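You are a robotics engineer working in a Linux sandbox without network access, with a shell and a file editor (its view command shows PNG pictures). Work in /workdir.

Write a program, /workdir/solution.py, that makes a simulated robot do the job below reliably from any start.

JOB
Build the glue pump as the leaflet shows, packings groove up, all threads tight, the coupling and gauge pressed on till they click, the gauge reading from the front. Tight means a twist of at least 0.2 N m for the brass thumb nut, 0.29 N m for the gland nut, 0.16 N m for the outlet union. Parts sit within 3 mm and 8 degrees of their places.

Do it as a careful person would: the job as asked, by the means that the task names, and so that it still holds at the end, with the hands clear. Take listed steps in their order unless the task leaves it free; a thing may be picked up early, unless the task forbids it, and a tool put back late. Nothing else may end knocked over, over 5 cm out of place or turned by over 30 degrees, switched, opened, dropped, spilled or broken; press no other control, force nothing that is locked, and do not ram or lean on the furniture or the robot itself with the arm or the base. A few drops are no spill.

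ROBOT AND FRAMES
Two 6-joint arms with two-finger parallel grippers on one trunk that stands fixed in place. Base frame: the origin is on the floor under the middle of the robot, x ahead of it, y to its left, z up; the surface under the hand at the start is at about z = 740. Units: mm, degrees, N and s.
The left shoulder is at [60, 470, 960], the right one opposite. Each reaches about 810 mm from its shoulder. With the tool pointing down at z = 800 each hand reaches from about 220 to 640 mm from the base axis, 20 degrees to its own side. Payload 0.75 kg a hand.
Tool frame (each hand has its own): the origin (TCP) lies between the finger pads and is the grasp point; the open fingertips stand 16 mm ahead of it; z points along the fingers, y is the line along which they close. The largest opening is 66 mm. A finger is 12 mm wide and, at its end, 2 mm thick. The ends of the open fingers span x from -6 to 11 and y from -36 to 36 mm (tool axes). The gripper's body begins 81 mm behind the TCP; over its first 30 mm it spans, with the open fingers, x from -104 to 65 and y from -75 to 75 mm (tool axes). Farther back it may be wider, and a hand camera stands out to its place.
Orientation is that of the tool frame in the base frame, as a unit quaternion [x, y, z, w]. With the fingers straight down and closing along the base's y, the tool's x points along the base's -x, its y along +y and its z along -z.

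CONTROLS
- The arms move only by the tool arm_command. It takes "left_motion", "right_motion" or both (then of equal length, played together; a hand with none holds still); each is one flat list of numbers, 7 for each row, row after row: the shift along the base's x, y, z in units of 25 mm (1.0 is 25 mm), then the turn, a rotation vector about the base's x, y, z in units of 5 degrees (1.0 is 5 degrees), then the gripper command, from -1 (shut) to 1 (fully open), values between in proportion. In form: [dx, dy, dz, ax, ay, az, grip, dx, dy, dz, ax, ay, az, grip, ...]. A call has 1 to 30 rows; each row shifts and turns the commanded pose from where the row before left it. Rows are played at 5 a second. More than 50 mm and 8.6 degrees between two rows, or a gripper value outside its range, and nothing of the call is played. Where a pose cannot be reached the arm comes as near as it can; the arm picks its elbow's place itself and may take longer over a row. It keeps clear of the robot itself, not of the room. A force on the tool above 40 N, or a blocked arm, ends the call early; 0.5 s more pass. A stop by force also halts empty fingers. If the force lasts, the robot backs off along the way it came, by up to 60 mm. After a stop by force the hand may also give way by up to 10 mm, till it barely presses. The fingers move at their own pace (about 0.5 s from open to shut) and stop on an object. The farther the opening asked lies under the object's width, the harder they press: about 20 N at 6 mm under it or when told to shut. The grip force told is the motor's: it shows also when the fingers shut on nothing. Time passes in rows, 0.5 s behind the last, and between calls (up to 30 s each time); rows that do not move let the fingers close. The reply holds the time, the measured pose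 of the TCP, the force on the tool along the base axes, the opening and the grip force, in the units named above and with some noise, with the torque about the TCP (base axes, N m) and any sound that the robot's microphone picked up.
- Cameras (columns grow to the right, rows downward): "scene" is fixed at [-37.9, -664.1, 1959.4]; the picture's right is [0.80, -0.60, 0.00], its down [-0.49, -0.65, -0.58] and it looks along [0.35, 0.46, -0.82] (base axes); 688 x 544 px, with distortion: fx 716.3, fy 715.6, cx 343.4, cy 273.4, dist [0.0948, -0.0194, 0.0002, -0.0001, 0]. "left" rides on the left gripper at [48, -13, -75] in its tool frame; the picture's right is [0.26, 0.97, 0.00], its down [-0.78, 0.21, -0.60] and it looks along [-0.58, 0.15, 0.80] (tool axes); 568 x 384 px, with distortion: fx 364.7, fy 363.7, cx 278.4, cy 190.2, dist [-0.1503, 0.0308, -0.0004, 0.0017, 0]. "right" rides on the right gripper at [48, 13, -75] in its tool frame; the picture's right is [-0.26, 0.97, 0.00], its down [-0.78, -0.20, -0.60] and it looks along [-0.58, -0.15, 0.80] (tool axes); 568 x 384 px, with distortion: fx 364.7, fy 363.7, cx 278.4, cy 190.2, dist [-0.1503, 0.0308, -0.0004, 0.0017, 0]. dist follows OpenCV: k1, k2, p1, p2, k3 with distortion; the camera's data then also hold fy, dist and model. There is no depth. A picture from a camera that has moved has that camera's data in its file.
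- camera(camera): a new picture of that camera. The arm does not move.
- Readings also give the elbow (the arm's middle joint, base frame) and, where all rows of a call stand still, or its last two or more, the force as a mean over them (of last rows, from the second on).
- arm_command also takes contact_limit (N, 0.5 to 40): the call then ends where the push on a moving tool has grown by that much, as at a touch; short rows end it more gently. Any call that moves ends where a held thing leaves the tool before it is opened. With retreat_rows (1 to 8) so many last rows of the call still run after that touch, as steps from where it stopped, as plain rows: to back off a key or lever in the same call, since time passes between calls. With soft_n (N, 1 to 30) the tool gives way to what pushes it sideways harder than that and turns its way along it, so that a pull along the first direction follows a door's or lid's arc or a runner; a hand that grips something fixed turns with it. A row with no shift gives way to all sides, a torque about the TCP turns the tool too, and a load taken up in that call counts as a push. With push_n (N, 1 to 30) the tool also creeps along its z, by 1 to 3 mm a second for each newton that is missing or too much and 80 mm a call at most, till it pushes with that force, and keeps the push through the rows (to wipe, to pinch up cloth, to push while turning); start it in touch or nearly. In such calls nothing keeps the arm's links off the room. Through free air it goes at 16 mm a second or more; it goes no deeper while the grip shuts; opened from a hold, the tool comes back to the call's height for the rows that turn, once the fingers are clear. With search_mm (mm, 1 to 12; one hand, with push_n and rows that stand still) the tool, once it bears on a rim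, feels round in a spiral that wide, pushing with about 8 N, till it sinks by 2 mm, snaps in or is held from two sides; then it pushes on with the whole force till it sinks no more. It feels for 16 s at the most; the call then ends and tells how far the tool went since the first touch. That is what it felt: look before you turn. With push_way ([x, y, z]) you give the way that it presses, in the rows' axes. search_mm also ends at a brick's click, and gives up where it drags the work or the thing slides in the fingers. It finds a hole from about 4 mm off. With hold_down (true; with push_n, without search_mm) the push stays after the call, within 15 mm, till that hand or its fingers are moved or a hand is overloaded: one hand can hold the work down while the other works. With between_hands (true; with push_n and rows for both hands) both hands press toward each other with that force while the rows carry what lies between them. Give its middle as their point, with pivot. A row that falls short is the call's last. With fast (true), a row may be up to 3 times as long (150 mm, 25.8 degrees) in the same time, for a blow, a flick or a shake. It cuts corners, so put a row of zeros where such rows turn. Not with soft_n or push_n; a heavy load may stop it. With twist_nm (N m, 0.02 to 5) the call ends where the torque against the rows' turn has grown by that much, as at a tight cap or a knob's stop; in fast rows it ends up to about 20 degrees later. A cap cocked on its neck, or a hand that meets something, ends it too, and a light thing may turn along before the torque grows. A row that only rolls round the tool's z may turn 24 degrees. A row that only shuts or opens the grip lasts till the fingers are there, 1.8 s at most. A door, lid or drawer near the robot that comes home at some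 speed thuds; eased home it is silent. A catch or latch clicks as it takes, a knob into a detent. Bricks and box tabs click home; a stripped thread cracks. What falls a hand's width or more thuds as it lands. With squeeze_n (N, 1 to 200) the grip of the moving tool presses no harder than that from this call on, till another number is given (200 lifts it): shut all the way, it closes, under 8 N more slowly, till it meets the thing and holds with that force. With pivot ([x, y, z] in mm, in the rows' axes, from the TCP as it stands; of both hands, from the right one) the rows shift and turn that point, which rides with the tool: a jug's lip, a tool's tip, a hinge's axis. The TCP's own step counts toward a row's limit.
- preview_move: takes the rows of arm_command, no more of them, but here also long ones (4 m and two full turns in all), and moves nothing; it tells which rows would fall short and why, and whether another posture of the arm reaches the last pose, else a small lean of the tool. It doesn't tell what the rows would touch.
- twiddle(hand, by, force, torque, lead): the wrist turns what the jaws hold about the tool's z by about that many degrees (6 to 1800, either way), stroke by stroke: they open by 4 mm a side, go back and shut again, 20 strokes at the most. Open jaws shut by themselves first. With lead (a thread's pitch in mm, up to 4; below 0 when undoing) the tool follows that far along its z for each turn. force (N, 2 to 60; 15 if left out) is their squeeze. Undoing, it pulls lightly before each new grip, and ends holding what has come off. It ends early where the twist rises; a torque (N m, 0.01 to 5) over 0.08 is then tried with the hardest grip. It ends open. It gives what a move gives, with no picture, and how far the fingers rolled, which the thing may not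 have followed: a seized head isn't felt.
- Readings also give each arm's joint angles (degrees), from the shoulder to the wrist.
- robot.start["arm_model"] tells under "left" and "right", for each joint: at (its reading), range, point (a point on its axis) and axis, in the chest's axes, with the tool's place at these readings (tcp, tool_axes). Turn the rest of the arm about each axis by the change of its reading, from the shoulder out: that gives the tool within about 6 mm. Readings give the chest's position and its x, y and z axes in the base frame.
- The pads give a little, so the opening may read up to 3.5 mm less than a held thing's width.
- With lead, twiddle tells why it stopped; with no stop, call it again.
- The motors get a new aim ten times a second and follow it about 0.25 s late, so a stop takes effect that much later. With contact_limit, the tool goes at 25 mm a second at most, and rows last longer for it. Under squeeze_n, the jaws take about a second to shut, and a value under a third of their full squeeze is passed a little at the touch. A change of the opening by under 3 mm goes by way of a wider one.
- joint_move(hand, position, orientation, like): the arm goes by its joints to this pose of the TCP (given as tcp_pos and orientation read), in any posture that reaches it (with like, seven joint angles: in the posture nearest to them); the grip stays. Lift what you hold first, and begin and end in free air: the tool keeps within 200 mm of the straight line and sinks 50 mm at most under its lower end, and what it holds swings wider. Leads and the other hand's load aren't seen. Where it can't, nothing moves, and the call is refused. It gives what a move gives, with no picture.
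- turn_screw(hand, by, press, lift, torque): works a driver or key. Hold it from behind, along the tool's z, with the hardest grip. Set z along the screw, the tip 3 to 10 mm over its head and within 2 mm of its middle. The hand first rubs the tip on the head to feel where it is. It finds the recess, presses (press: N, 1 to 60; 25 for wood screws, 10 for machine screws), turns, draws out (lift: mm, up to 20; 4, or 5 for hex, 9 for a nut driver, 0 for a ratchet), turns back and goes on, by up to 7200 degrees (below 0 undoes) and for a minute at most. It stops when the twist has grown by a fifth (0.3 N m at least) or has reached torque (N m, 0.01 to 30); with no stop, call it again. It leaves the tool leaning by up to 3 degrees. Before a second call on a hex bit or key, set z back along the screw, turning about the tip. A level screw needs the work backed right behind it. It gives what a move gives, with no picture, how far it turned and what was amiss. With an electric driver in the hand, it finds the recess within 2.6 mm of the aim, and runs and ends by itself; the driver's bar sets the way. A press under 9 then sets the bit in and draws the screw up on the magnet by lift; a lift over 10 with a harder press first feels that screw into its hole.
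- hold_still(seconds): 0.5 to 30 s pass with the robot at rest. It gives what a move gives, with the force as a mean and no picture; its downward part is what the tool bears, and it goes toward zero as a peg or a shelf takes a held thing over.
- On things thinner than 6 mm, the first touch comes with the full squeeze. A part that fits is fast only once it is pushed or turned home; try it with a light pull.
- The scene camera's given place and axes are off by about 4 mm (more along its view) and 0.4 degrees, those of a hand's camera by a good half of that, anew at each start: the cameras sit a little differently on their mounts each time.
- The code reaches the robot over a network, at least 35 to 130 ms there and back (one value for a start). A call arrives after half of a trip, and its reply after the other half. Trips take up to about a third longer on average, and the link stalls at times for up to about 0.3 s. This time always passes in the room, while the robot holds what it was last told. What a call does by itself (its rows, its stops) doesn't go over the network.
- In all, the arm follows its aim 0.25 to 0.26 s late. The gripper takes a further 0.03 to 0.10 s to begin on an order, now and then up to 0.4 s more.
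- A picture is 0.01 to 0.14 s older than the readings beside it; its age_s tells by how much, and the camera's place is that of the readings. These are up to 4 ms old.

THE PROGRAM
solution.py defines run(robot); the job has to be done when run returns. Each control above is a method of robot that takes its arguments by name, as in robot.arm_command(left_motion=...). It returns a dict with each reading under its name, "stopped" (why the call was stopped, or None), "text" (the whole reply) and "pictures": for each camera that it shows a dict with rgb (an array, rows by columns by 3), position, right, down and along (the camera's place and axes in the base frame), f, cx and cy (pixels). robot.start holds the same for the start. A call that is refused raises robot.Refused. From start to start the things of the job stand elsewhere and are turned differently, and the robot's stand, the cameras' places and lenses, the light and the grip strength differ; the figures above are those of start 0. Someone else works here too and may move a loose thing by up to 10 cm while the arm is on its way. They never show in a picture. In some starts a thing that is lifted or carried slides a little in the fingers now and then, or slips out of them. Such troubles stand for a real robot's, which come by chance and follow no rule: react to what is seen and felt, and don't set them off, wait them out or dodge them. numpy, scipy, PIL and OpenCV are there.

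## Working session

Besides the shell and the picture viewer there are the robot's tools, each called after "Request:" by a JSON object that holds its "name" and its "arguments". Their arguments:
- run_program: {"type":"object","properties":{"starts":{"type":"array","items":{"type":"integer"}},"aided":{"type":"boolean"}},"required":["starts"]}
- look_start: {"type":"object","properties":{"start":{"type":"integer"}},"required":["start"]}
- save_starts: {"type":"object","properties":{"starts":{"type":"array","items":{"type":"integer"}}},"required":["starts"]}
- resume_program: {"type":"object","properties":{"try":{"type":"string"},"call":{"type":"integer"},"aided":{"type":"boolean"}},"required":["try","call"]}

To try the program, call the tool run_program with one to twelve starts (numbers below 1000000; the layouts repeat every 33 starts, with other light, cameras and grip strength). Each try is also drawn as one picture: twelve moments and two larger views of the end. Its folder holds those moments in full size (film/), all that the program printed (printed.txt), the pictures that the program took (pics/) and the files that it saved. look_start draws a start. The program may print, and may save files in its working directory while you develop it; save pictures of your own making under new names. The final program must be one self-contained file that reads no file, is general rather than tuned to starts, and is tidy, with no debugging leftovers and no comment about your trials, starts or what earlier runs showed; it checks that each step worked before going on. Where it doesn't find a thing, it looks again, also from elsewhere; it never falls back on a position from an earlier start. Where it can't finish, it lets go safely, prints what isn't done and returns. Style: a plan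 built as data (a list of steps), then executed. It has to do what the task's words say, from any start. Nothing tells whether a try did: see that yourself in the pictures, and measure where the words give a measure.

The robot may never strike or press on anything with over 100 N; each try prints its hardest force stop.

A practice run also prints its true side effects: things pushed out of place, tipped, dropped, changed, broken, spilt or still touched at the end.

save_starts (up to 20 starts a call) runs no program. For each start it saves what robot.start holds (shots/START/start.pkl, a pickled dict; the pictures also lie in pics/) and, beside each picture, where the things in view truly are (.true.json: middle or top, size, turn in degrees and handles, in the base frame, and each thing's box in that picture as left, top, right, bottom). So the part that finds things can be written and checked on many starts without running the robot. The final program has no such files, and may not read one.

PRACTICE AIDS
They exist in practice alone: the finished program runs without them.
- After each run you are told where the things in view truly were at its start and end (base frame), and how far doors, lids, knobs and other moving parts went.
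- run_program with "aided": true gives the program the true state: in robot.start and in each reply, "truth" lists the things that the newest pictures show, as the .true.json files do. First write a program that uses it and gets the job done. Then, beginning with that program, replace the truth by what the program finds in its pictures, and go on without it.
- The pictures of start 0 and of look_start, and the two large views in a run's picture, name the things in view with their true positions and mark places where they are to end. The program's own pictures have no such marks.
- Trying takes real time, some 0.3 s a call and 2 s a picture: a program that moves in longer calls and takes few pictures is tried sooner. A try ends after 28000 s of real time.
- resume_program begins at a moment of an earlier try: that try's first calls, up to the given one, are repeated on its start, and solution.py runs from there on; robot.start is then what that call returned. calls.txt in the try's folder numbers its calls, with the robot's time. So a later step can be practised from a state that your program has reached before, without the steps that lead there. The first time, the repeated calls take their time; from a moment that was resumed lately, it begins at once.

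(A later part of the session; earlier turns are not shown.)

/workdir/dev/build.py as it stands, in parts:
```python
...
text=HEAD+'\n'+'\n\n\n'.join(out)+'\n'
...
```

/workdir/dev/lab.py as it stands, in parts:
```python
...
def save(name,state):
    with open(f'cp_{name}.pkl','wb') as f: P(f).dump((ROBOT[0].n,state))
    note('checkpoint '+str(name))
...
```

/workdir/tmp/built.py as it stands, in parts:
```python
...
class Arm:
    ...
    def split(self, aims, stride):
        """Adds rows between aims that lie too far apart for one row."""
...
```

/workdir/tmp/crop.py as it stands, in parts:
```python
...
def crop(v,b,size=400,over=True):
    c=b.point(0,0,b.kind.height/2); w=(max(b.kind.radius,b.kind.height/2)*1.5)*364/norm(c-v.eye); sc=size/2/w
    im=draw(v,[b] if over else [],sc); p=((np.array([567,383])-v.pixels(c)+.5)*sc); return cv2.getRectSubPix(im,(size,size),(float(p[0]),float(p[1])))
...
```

Request:
{"name": "run_program", "arguments": {"starts": [723289,511156,536708,390250,930430,553137,780270], "aided": false}}

```text
start 723289: the program ran to its end; ended at 2106 s after 1174 calls; force stops 0; side effects: none; picture: runs/049_start723289/film.png
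truly, at the start (base frame, mm): pump foot middle [468.0, 16.0, 800.0], turned -86.0 degrees; ceramic valve seat middle [307.0, 364.0, 748.0], turned -44.0 degrees; large steel ball middle [442.0, 202.0, 749.0], turned 113.0 degrees; brass ball cage middle [416.0, 441.0, 757.0], turned -77.0 degrees; pump cylinder middle [520.0, 202.0, 778.0], turned -47.0 degrees; orange gasket middle [472.0, 293.0, 744.0], turned -61.0 degrees; pump piston middle [336.0, 494.0, 790.0], turned 50.0 degrees; top casting middle [642.0, 357.0, 761.0], turned 5.0 degrees; support ring middle [665.0, -246.0, 744.0], turned -45.0 degrees; blue packing middle [456.0, -163.0, 744.0], turned -98.0 degrees; white packing middle [319.0, -200.0, 744.0], turned -122.0 degrees; blue packing middle [426.0, -249.0, 744.0], turned -98.0 degrees; brass thumb nut middle [298.0, -149.0, 747.0], turned 171.0 degrees; brass thumb nut middle [579.0, 24.0, 747.0], turned 14.0 degrees; brass thumb nut middle [374.0, -144.0, 747.0], turned 135.0 degrees; gland nut middle [330.0, -23.0, 751.0], turned 37.0 degrees
truly, at the end (base frame, mm): pump foot middle [468.0, 17.0, 800.0], turned -86.0 degrees; pump cylinder middle [455.0, 15.0, 798.0], turned -123.0 degrees; orange gasket middle [454.0, 15.0, 826.0], turned 128.0 degrees; pump piston middle [455.0, 16.0, 852.0], turned -127.0 degrees; top casting middle [470.0, 16.0, 851.0], turned -87.0 degrees; support ring middle [455.0, 16.0, 851.0], turned -13.0 degrees; blue packing middle [455.0, 16.0, 859.0], turned -145.0 degrees; white packing middle [319.0, -200.0, 744.0], turned -122.0 degrees; blue packing middle [426.0, -249.0, 744.0], turned -98.0 degrees; brass thumb nut middle [430.0, -36.0, 854.0], turned 106.0 degrees; brass thumb nut middle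 [513.0, 20.0, 854.0], turned 10.0 degrees; brass thumb nut middle [423.0, 64.0, 854.0], turned 26.0 degrees; gland nut middle [330.0, -23.0, 751.0], turned 37.0 degrees; red rod coupling middle [322.0, -266.0, 753.0], turned 164.0 degrees; outlet union middle [367.0, -389.0, 762.0], turned -160.0 degrees; pressure gauge middle [517.0, -230.0, 755.0], turned -72.0 degrees
cylinder: the left arm was stopped: stopped in row 11 (left hand): the held thing left the tool; the commanded pose is now the measured one
cylinder: the left fingers are shut on nothing
blue packing: it sits too high
blue packing: the fingers did not close on the blue packing
blue packing: the fingers did not close on the blue packing
blue packing: the fingers did not close on the blue packing
blue packing: the fingers did not close on the blue packing
blue packing: the fingers did not close on the blue packing
blue packing: the fingers did not close on the blue packing
blue packing: the fingers did not close on the blue packing
blue packing: the fingers did not close on the blue packing
Stopping: 9 attempts at the blue packing failed. Not done: blue packing, white packing, blue packing, gland nut, coupling, small ball, outlet union, gauge
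real time 3128 s

start 511156: the program ran to its end; ended at 2017 s after 1125 calls; force stops 0; side effects: none; picture: runs/049_start511156/film.png
truly, at the start (base frame, mm): pump foot middle [397.0, 100.0, 800.0], turned -91.0 degrees; ceramic valve seat middle [217.0, 198.0, 748.0], turned -48.0 degrees; large steel ball middle [413.0, 657.0, 749.0], turned -103.0 degrees; brass ball cage middle [277.0, 220.0, 757.0], turned 3.0 degrees; pump cylinder middle [348.0, 336.0, 778.0], turned -75.0 degrees; orange gasket middle [452.0, 314.0, 744.0], turned 13.0 degrees; pump piston middle [291.0, 506.0, 790.0], turned 47.0 degrees; top casting middle [507.0, 471.0, 761.0], turned 124.0 degrees; support ring middle [539.0, -250.0, 744.0], turned -77.0 degrees; blue packing middle [403.0, -132.0, 744.0], turned -72.0 degrees; white packing middle [277.0, -245.0, 744.0], turned -116.0 degrees; blue packing middle [341.0, -83.0, 744.0], turned -111.0 degrees; small steel ball middle [490.0, 175.0, 747.0], turned 104.0 degrees; brass thumb nut middle [247.0, -18.0, 747.0], turned -84.0 degrees; brass thumb nut middle [241.0, -141.0, 747.0], turned 16.0 degrees; brass thumb nut middle [297.0, -32.0, 747.0], turned 164.0 degrees
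truly, at the end (base frame, mm): pump foot middle [396.0, 100.0, 800.0], turned -92.0 degrees; pump cylinder middle [383.0, 101.0, 798.0], turned -103.0 degrees; orange gasket middle [383.0, 101.0, 826.0], turned 12.0 degrees; top casting middle [375.0, 114.0, 851.0], turned 28.0 degrees; brass thumb nut middle [356.0, 152.0, 854.0], turned 6.0 degrees; brass thumb nut middle [353.0, 51.0, 854.0], turned -128.0 degrees; brass thumb nut middle [441.0, 99.0, 854.0], turned 167.0 degrees; gland nut middle [382.0, 101.0, 874.0], turned 9.0 degrees; red rod coupling middle [382.0, 101.0, 904.0], turned -117.0 degrees; outlet union middle [391.0, 4.0, 783.0], turned -82.0 degrees; pressure gauge middle [396.0, 197.0, 781.0], turned -92.0 degrees; ball holder middle [267.0, 355.0, 746.0], turned -90.0 degrees
The pump is built.
real time 3010 s

start 536708: the program ran to its end; ended at 2404 s after 1252 calls; force stops 0; side effects: none; picture: runs/049_start536708/film.png
truly, at the start (base frame, mm): pump foot middle [414.0, 77.0, 800.0], turned 20.0 degrees; ceramic valve seat middle [296.0, 577.0, 748.0], turned -47.0 degrees; large steel ball middle [405.0, 280.0, 749.0], turned 17.0 degrees; brass ball cage middle [266.0, 491.0, 757.0], turned -172.0 degrees; pump cylinder middle [486.0, 252.0, 778.0], turned -7.0 degrees; orange gasket middle [380.0, 431.0, 744.0], turned -18.0 degrees; pump piston middle [246.0, 327.0, 790.0], turned 10.0 degrees; top casting middle [493.0, 396.0, 761.0], turned -1.0 degrees; support ring middle [348.0, -165.0, 744.0], turned -34.0 degrees; blue packing middle [411.0, -52.0, 744.0], turned 94.0 degrees; white packing middle [297.0, -211.0, 744.0], turned -75.0 degrees; blue packing middle [359.0, -228.0, 744.0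], turned 62.0 degrees; small steel ball middle [258.0, 210.0, 747.0], turned -38.0 degrees; brass thumb nut middle [306.0, -110.0, 747.0], turned 160.0 degrees; brass thumb nut middle [286.0, -367.0, 747.0], turned -95.0 degrees; brass thumb nut middle [244.0, 40.0, 747.0], turned -82.0 degrees
truly, at the end (base frame, mm): pump foot middle [413.0, 78.0, 800.0], turned 21.0 degrees; pump cylinder middle [418.0, 67.0, 798.0], turned -32.0 degrees; orange gasket middle [418.0, 67.0, 826.0], turned -133.0 degrees; top casting middle [408.0, 56.0, 851.0], turned 141.0 degrees; brass thumb nut middle [381.0, 21.0, 854.0], turned 174.0 degrees; brass thumb nut middle [475.0, 57.0, 854.0], turned -146.0 degrees; brass thumb nut middle [397.0, 120.0, 854.0], turned -161.0 degrees; gland nut middle [417.0, 67.0, 874.0], turned -99.0 degrees; red rod coupling middle [417.0, 67.0, 903.0], turned -168.0 degrees; outlet union middle [505.0, 110.0, 783.0], turned 12.0 degrees; pressure gauge middle [323.0, 41.0, 781.0], turned 21.0 degrees; ball holder middle [317.0, 305.0, 746.0], turned -90.0 degrees
piston: the left arm was stopped: stopped in row 19 (left hand): the held thing left the tool; the commanded pose is now the measured one
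The pump is built.
real time 4008 s

start 390250: the program ran to its end; ended at 2070 s after 1135 calls; force stops 0; side effects: none; picture: runs/049_start390250/film.png
truly, at the start (base frame, mm): pump foot middle [454.0, 168.0, 800.0], turned 68.0 degrees; ceramic valve seat middle [523.0, 511.0, 748.0], turned -47.0 degrees; large steel ball middle [280.0, 157.0, 749.0], turned 164.0 degrees; brass ball cage middle [562.0, 575.0, 757.0], turned -156.0 degrees; pump cylinder middle [283.0, 252.0, 778.0], turned 96.0 degrees; orange gasket middle [344.0, 559.0, 744.0], turned -29.0 degrees; pump piston middle [466.0, 710.0, 790.0], turned 131.0 degrees; top casting middle [513.0, 393.0, 761.0], turned 14.0 degrees; support ring middle [323.0, -111.0, 744.0], turned 155.0 degrees; blue packing middle [277.0, 27.0, 744.0], turned 84.0 degrees; white packing middle [261.0, -40.0, 744.0], turned -69.0 degrees; blue packing middle [389.0, -111.0, 744.0], turned -118.0 degrees; small steel ball middle [404.0, 484.0, 747.0], turned -86.0 degrees; brass thumb nut middle [456.0, -105.0, 747.0], turned -75.0 degrees; brass thumb nut middle [331.0, -55.0, 747.0], turned 12.0 degrees; brass thumb nut middle [352.0, -235.0, 747.0], turned -23.0 degrees
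truly, at the end (base frame, mm): pump foot middle [454.0, 168.0, 800.0], turned 68.0 degrees; pump cylinder middle [465.0, 163.0, 798.0], turned 93.0 degrees; orange gasket middle [465.0, 163.0, 826.0], turned -98.0 degrees; top casting middle [477.0, 172.0, 851.0], turned -52.0 degrees; brass thumb nut middle [474.0, 105.0, 854.0], turned -52.0 degrees; brass thumb nut middle [412.0, 184.0, 854.0], turned 18.0 degrees; brass thumb nut middle [511.0, 199.0, 854.0], turned -139.0 degrees; gland nut middle [466.0, 163.0, 874.0], turned -72.0 degrees; red rod coupling middle [465.0, 163.0, 903.0], turned 45.0 degrees; outlet union middle [492.0, 257.0, 783.0], turned -118.0 degrees; pressure gauge middle [421.0, 76.0, 781.0], turned 69.0 degrees; ball holder middle [317.0, 405.0, 746.0], turned -90.0 degrees
The pump is built.
real time 3108 s

start 930430: the program ran to its end; ended at 2474 s after 1454 calls; force stops 0; side effects: none; picture: runs/049_start930430/film.png
truly, at the start (base frame, mm): pump foot middle [468.0, 16.0, 800.0], turned -86.0 degrees; ceramic valve seat middle [307.0, 364.0, 748.0], turned -44.0 degrees; large steel ball middle [442.0, 202.0, 749.0], turned 113.0 degrees; brass ball cage middle [416.0, 441.0, 757.0], turned -77.0 degrees; pump cylinder middle [520.0, 202.0, 778.0], turned -47.0 degrees; orange gasket middle [472.0, 293.0, 744.0], turned -61.0 degrees; pump piston middle [336.0, 494.0, 790.0], turned 50.0 degrees; top casting middle [642.0, 357.0, 761.0], turned 5.0 degrees; support ring middle [665.0, -246.0, 744.0], turned -45.0 degrees; blue packing middle [456.0, -163.0, 744.0], turned -98.0 degrees; white packing middle [319.0, -200.0, 744.0], turned -122.0 degrees; blue packing middle [426.0, -249.0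, 744.0], turned -98.0 degrees; small steel ball middle [540.0, 376.0, 747.0], turned 7.0 degrees; brass thumb nut middle [298.0, -149.0, 747.0], turned 171.0 degrees; brass thumb nut middle [579.0, 24.0, 747.0], turned 14.0 degrees; brass thumb nut middle [374.0, -144.0, 747.0], turned 135.0 degrees
truly, at the end (base frame, mm): pump foot middle [468.0, 16.0, 800.0], turned -86.0 degrees; pump cylinder middle [455.0, 15.0, 798.0], turned -62.0 degrees; orange gasket middle [456.0, 15.0, 826.0], turned 131.0 degrees; top casting middle [470.0, 16.0, 851.0], turned -86.0 degrees; brass thumb nut middle [430.0, -36.0, 854.0], turned 105.0 degrees; brass thumb nut middle [513.0, 19.0, 854.0], turned 4.0 degrees; brass thumb nut middle [423.0, 64.0, 854.0], turned 25.0 degrees; gland nut middle [455.0, 15.0, 874.0], turned 38.0 degrees; red rod coupling middle [456.0, 15.0, 904.0], turned 69.0 degrees; outlet union middle [472.0, -81.0, 783.0], turned 104.0 degrees; pressure gauge middle [459.0, 113.0, 781.0], turned -86.0 degrees; ball holder middle [367.0, 255.0, 746.0], turned -90.0 degrees
The pump is built.
real time 4119 s

start 553137: the program ran to its end; ended at 2792 s after 1656 calls; force stops 0; side effects: none; picture: runs/049_start553137/film.png
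truly, at the start (base frame, mm): pump foot middle [512.0, 101.0, 800.0], turned -87.0 degrees; large steel ball middle [328.0, 27.0, 749.0], turned 100.0 degrees; brass ball cage middle [316.0, 482.0, 757.0], turned 124.0 degrees; pump cylinder middle [478.0, 320.0, 778.0], turned 160.0 degrees; orange gasket middle [472.0, 448.0, 744.0], turned -59.0 degrees; pump piston middle [310.0, 165.0, 790.0], turned 69.0 degrees; top casting middle [598.0, 344.0, 761.0], turned 91.0 degrees; support ring middle [377.0, -140.0, 744.0], turned 34.0 degrees; blue packing middle [455.0, -213.0, 744.0], turned -94.0 degrees; white packing middle [358.0, -293.0, 744.0], turned -118.0 degrees; blue packing middle [337.0, -224.0, 744.0], turned -60.0 degrees; small steel ball middle [363.0, 174.0, 747.0], turned 171.0 degrees; brass thumb nut middle [332.0, -426.0, 747.0], turned -69.0 degrees; brass thumb nut middle [358.0, 72.0, 747.0], turned 95.0 degrees; brass thumb nut middle [555.0, -120.0, 747.0], turned 168.0 degrees; gland nut middle [457.0, -77.0, 751.0], turned -41.0 degrees
truly, at the end (base frame, mm): pump foot middle [512.0, 101.0, 800.0], turned -87.0 degrees; pump cylinder middle [499.0, 101.0, 798.0], turned 139.0 degrees; orange gasket middle [499.0, 101.0, 826.0], turned -142.0 degrees; top casting middle [514.0, 102.0, 851.0], turned -87.0 degrees; brass thumb nut middle [472.0, 49.0, 854.0], turned -101.0 degrees; brass thumb nut middle [557.0, 104.0, 854.0], turned -1.0 degrees; brass thumb nut middle [467.0, 150.0, 854.0], turned -102.0 degrees; gland nut middle [499.0, 102.0, 874.0], turned -19.0 degrees; red rod coupling middle [499.0, 101.0, 904.0], turned -83.0 degrees; outlet union middle [513.0, 4.0, 783.0], turned 172.0 degrees; pressure gauge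 middle [504.0, 198.0, 781.0], turned -88.0 degrees; ball holder middle [367.0, 255.0, 746.0], turned -90.0 degrees
top casting: it did not go right down
top casting: the left hand does not reach [500.  99. 947.]
The pump is built.
real time 4721 s

start 780270: the program ran to its end; ended at 2193 s after 1251 calls; force stops 0; side effects: none; picture: runs/049_start780270/film.png
truly, at the start (base frame, mm): pump foot middle [422.0, 96.0, 800.0], turned 90.0 degrees; ceramic valve seat middle [530.0, 138.0, 748.0], turned 14.0 degrees; large steel ball middle [341.0, 487.0, 749.0], turned -101.0 degrees; brass ball cage middle [338.0, 396.0, 757.0], turned -175.0 degrees; pump cylinder middle [275.0, 159.0, 778.0], turned -91.0 degrees; orange gasket middle [580.0, 513.0, 744.0], turned -79.0 degrees; pump piston middle [261.0, 458.0, 790.0], turned 180.0 degrees; top casting middle [497.0, 368.0, 761.0], turned 163.0 degrees; support ring middle [499.0, -193.0, 744.0], turned 34.0 degrees; blue packing middle [471.0, -132.0, 744.0], turned 28.0 degrees; white packing middle [413.0, -316.0, 744.0], turned -108.0 degrees; blue packing middle [394.0, -93.0, 744.0], turned -52.0 degrees; small steel ball middle [384.0, 271.0, 747.0], turned 78.0 degrees; brass thumb nut middle [309.0, 85.0, 747.0], turned -88.0 degrees; brass thumb nut middle [451.0, -65.0, 747.0], turned 5.0 degrees; brass thumb nut middle [532.0, -102.0, 747.0], turned 125.0 degrees
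truly, at the end (base frame, mm): pump foot middle [422.0, 96.0, 800.0], turned 90.0 degrees; pump cylinder middle [435.0, 96.0, 798.0], turned -92.0 degrees; orange gasket middle [434.0, 96.0, 826.0], turned -128.0 degrees; top casting middle [442.0, 83.0, 851.0], turned -150.0 degrees; brass thumb nut middle [377.0, 96.0, 854.0], turned -35.0 degrees; brass thumb nut middle [464.0, 46.0, 854.0], turned 36.0 degrees; brass thumb nut middle [464.0, 146.0, 854.0], turned -166.0 degrees; gland nut middle [435.0, 96.0, 874.0], turned -96.0 degrees; red rod coupling middle [435.0, 96.0, 903.0], turned -47.0 degrees; outlet union middle [425.0, 193.0, 783.0], turned 46.0 degrees; pressure gauge middle [425.0, -1.0, 781.0], turned 91.0 degrees; ball holder middle [317.0, 305.0, 746.0], turned -90.0 degrees
top casting: the left fingers are shut on nothing
The pump is built.
real time 3192 s
```

```bash
cd /workdir; cp tmp/built.py solution.py; cp tmp/built.py tmp/solution_H.py; grep -c "Capped\|practice" solution.py; python3 -c "import solution; print('imports ok')"; timeout 20 python3 - <<'E'
from PIL import Image,ImageDraw
import glob,os
S=Image.new('RGB',(1704,384+2*300))
fs=sorted(glob.glob('runs/049_start723289/pics/*.png'),key=lambda f:int(os.path.basename(f).split('_')[0]))
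for i,f in enumerate(fs[-3:]): S.paste(Image.open(f).convert('RGB'),(568*i,0))
for i,s in enumerate([511156,536708,390250,930430,553137,780270]):
    im=Image.open(f'runs/049_start{s}/film.png').convert('RGB').crop((60,640,580,940)); ImageDraw.Draw(im).text((5,5),str(s),fill='red'); S.paste(im,(568*(i%3),384+300*(i//3)))
S.save('tmp/last.png')
E
```

```text
0
imports ok
```

View /workdir/tmp/last.png

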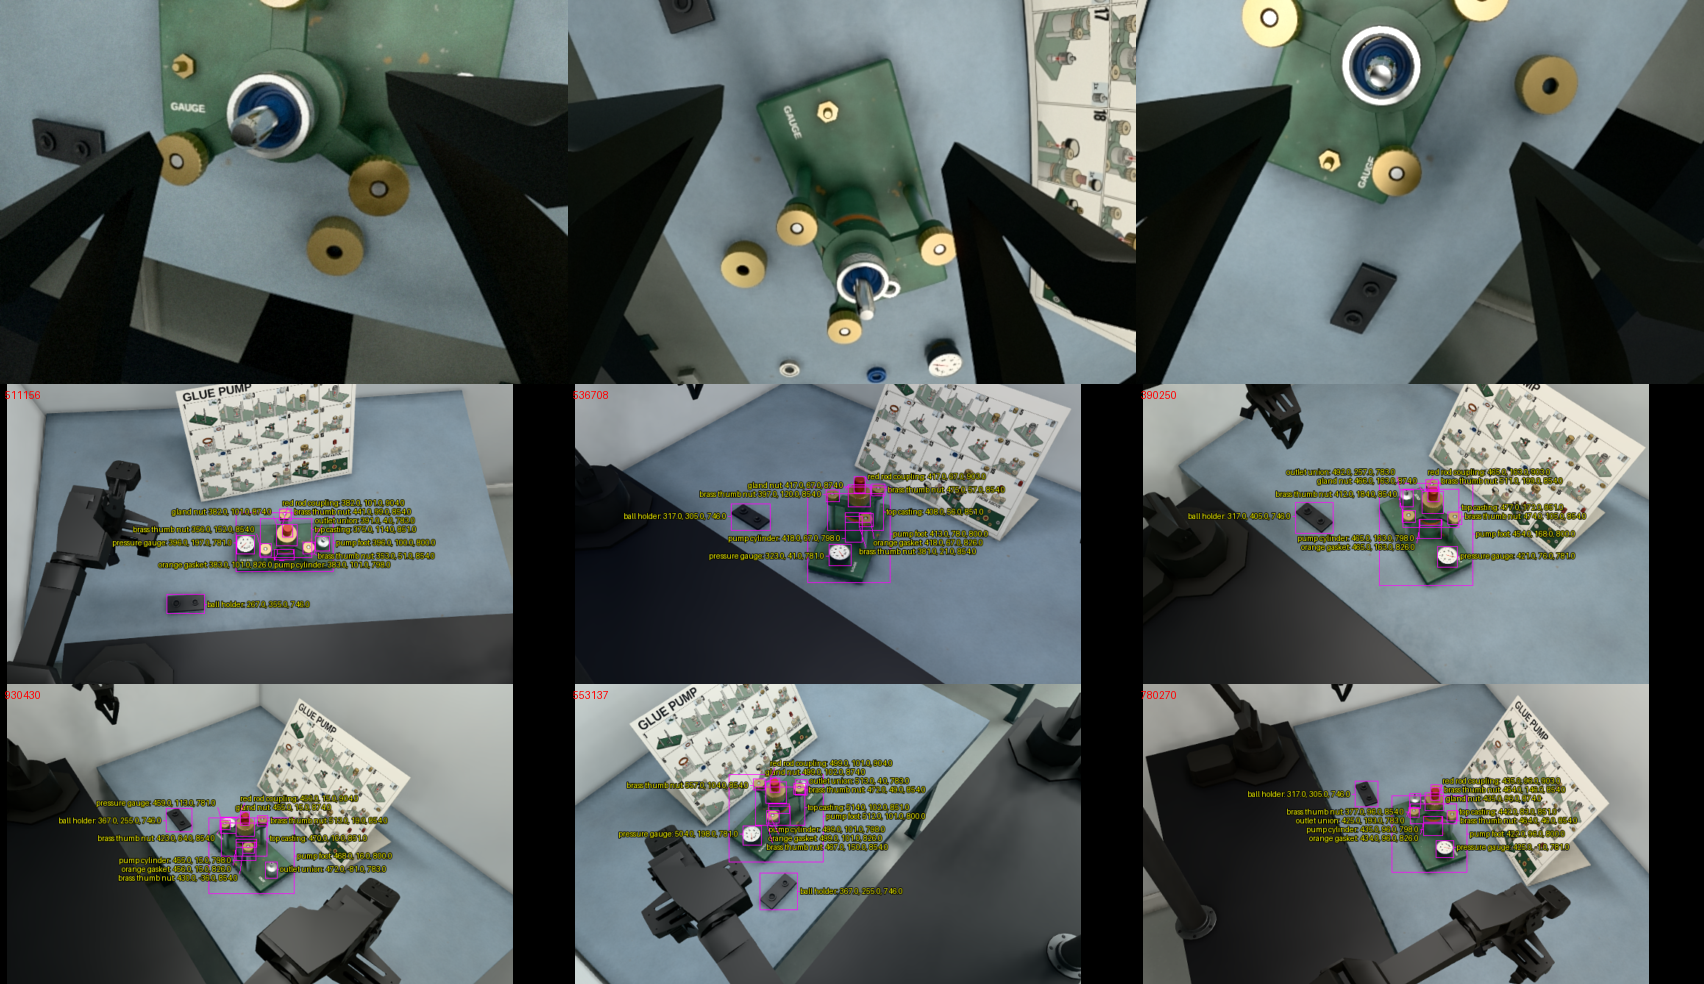

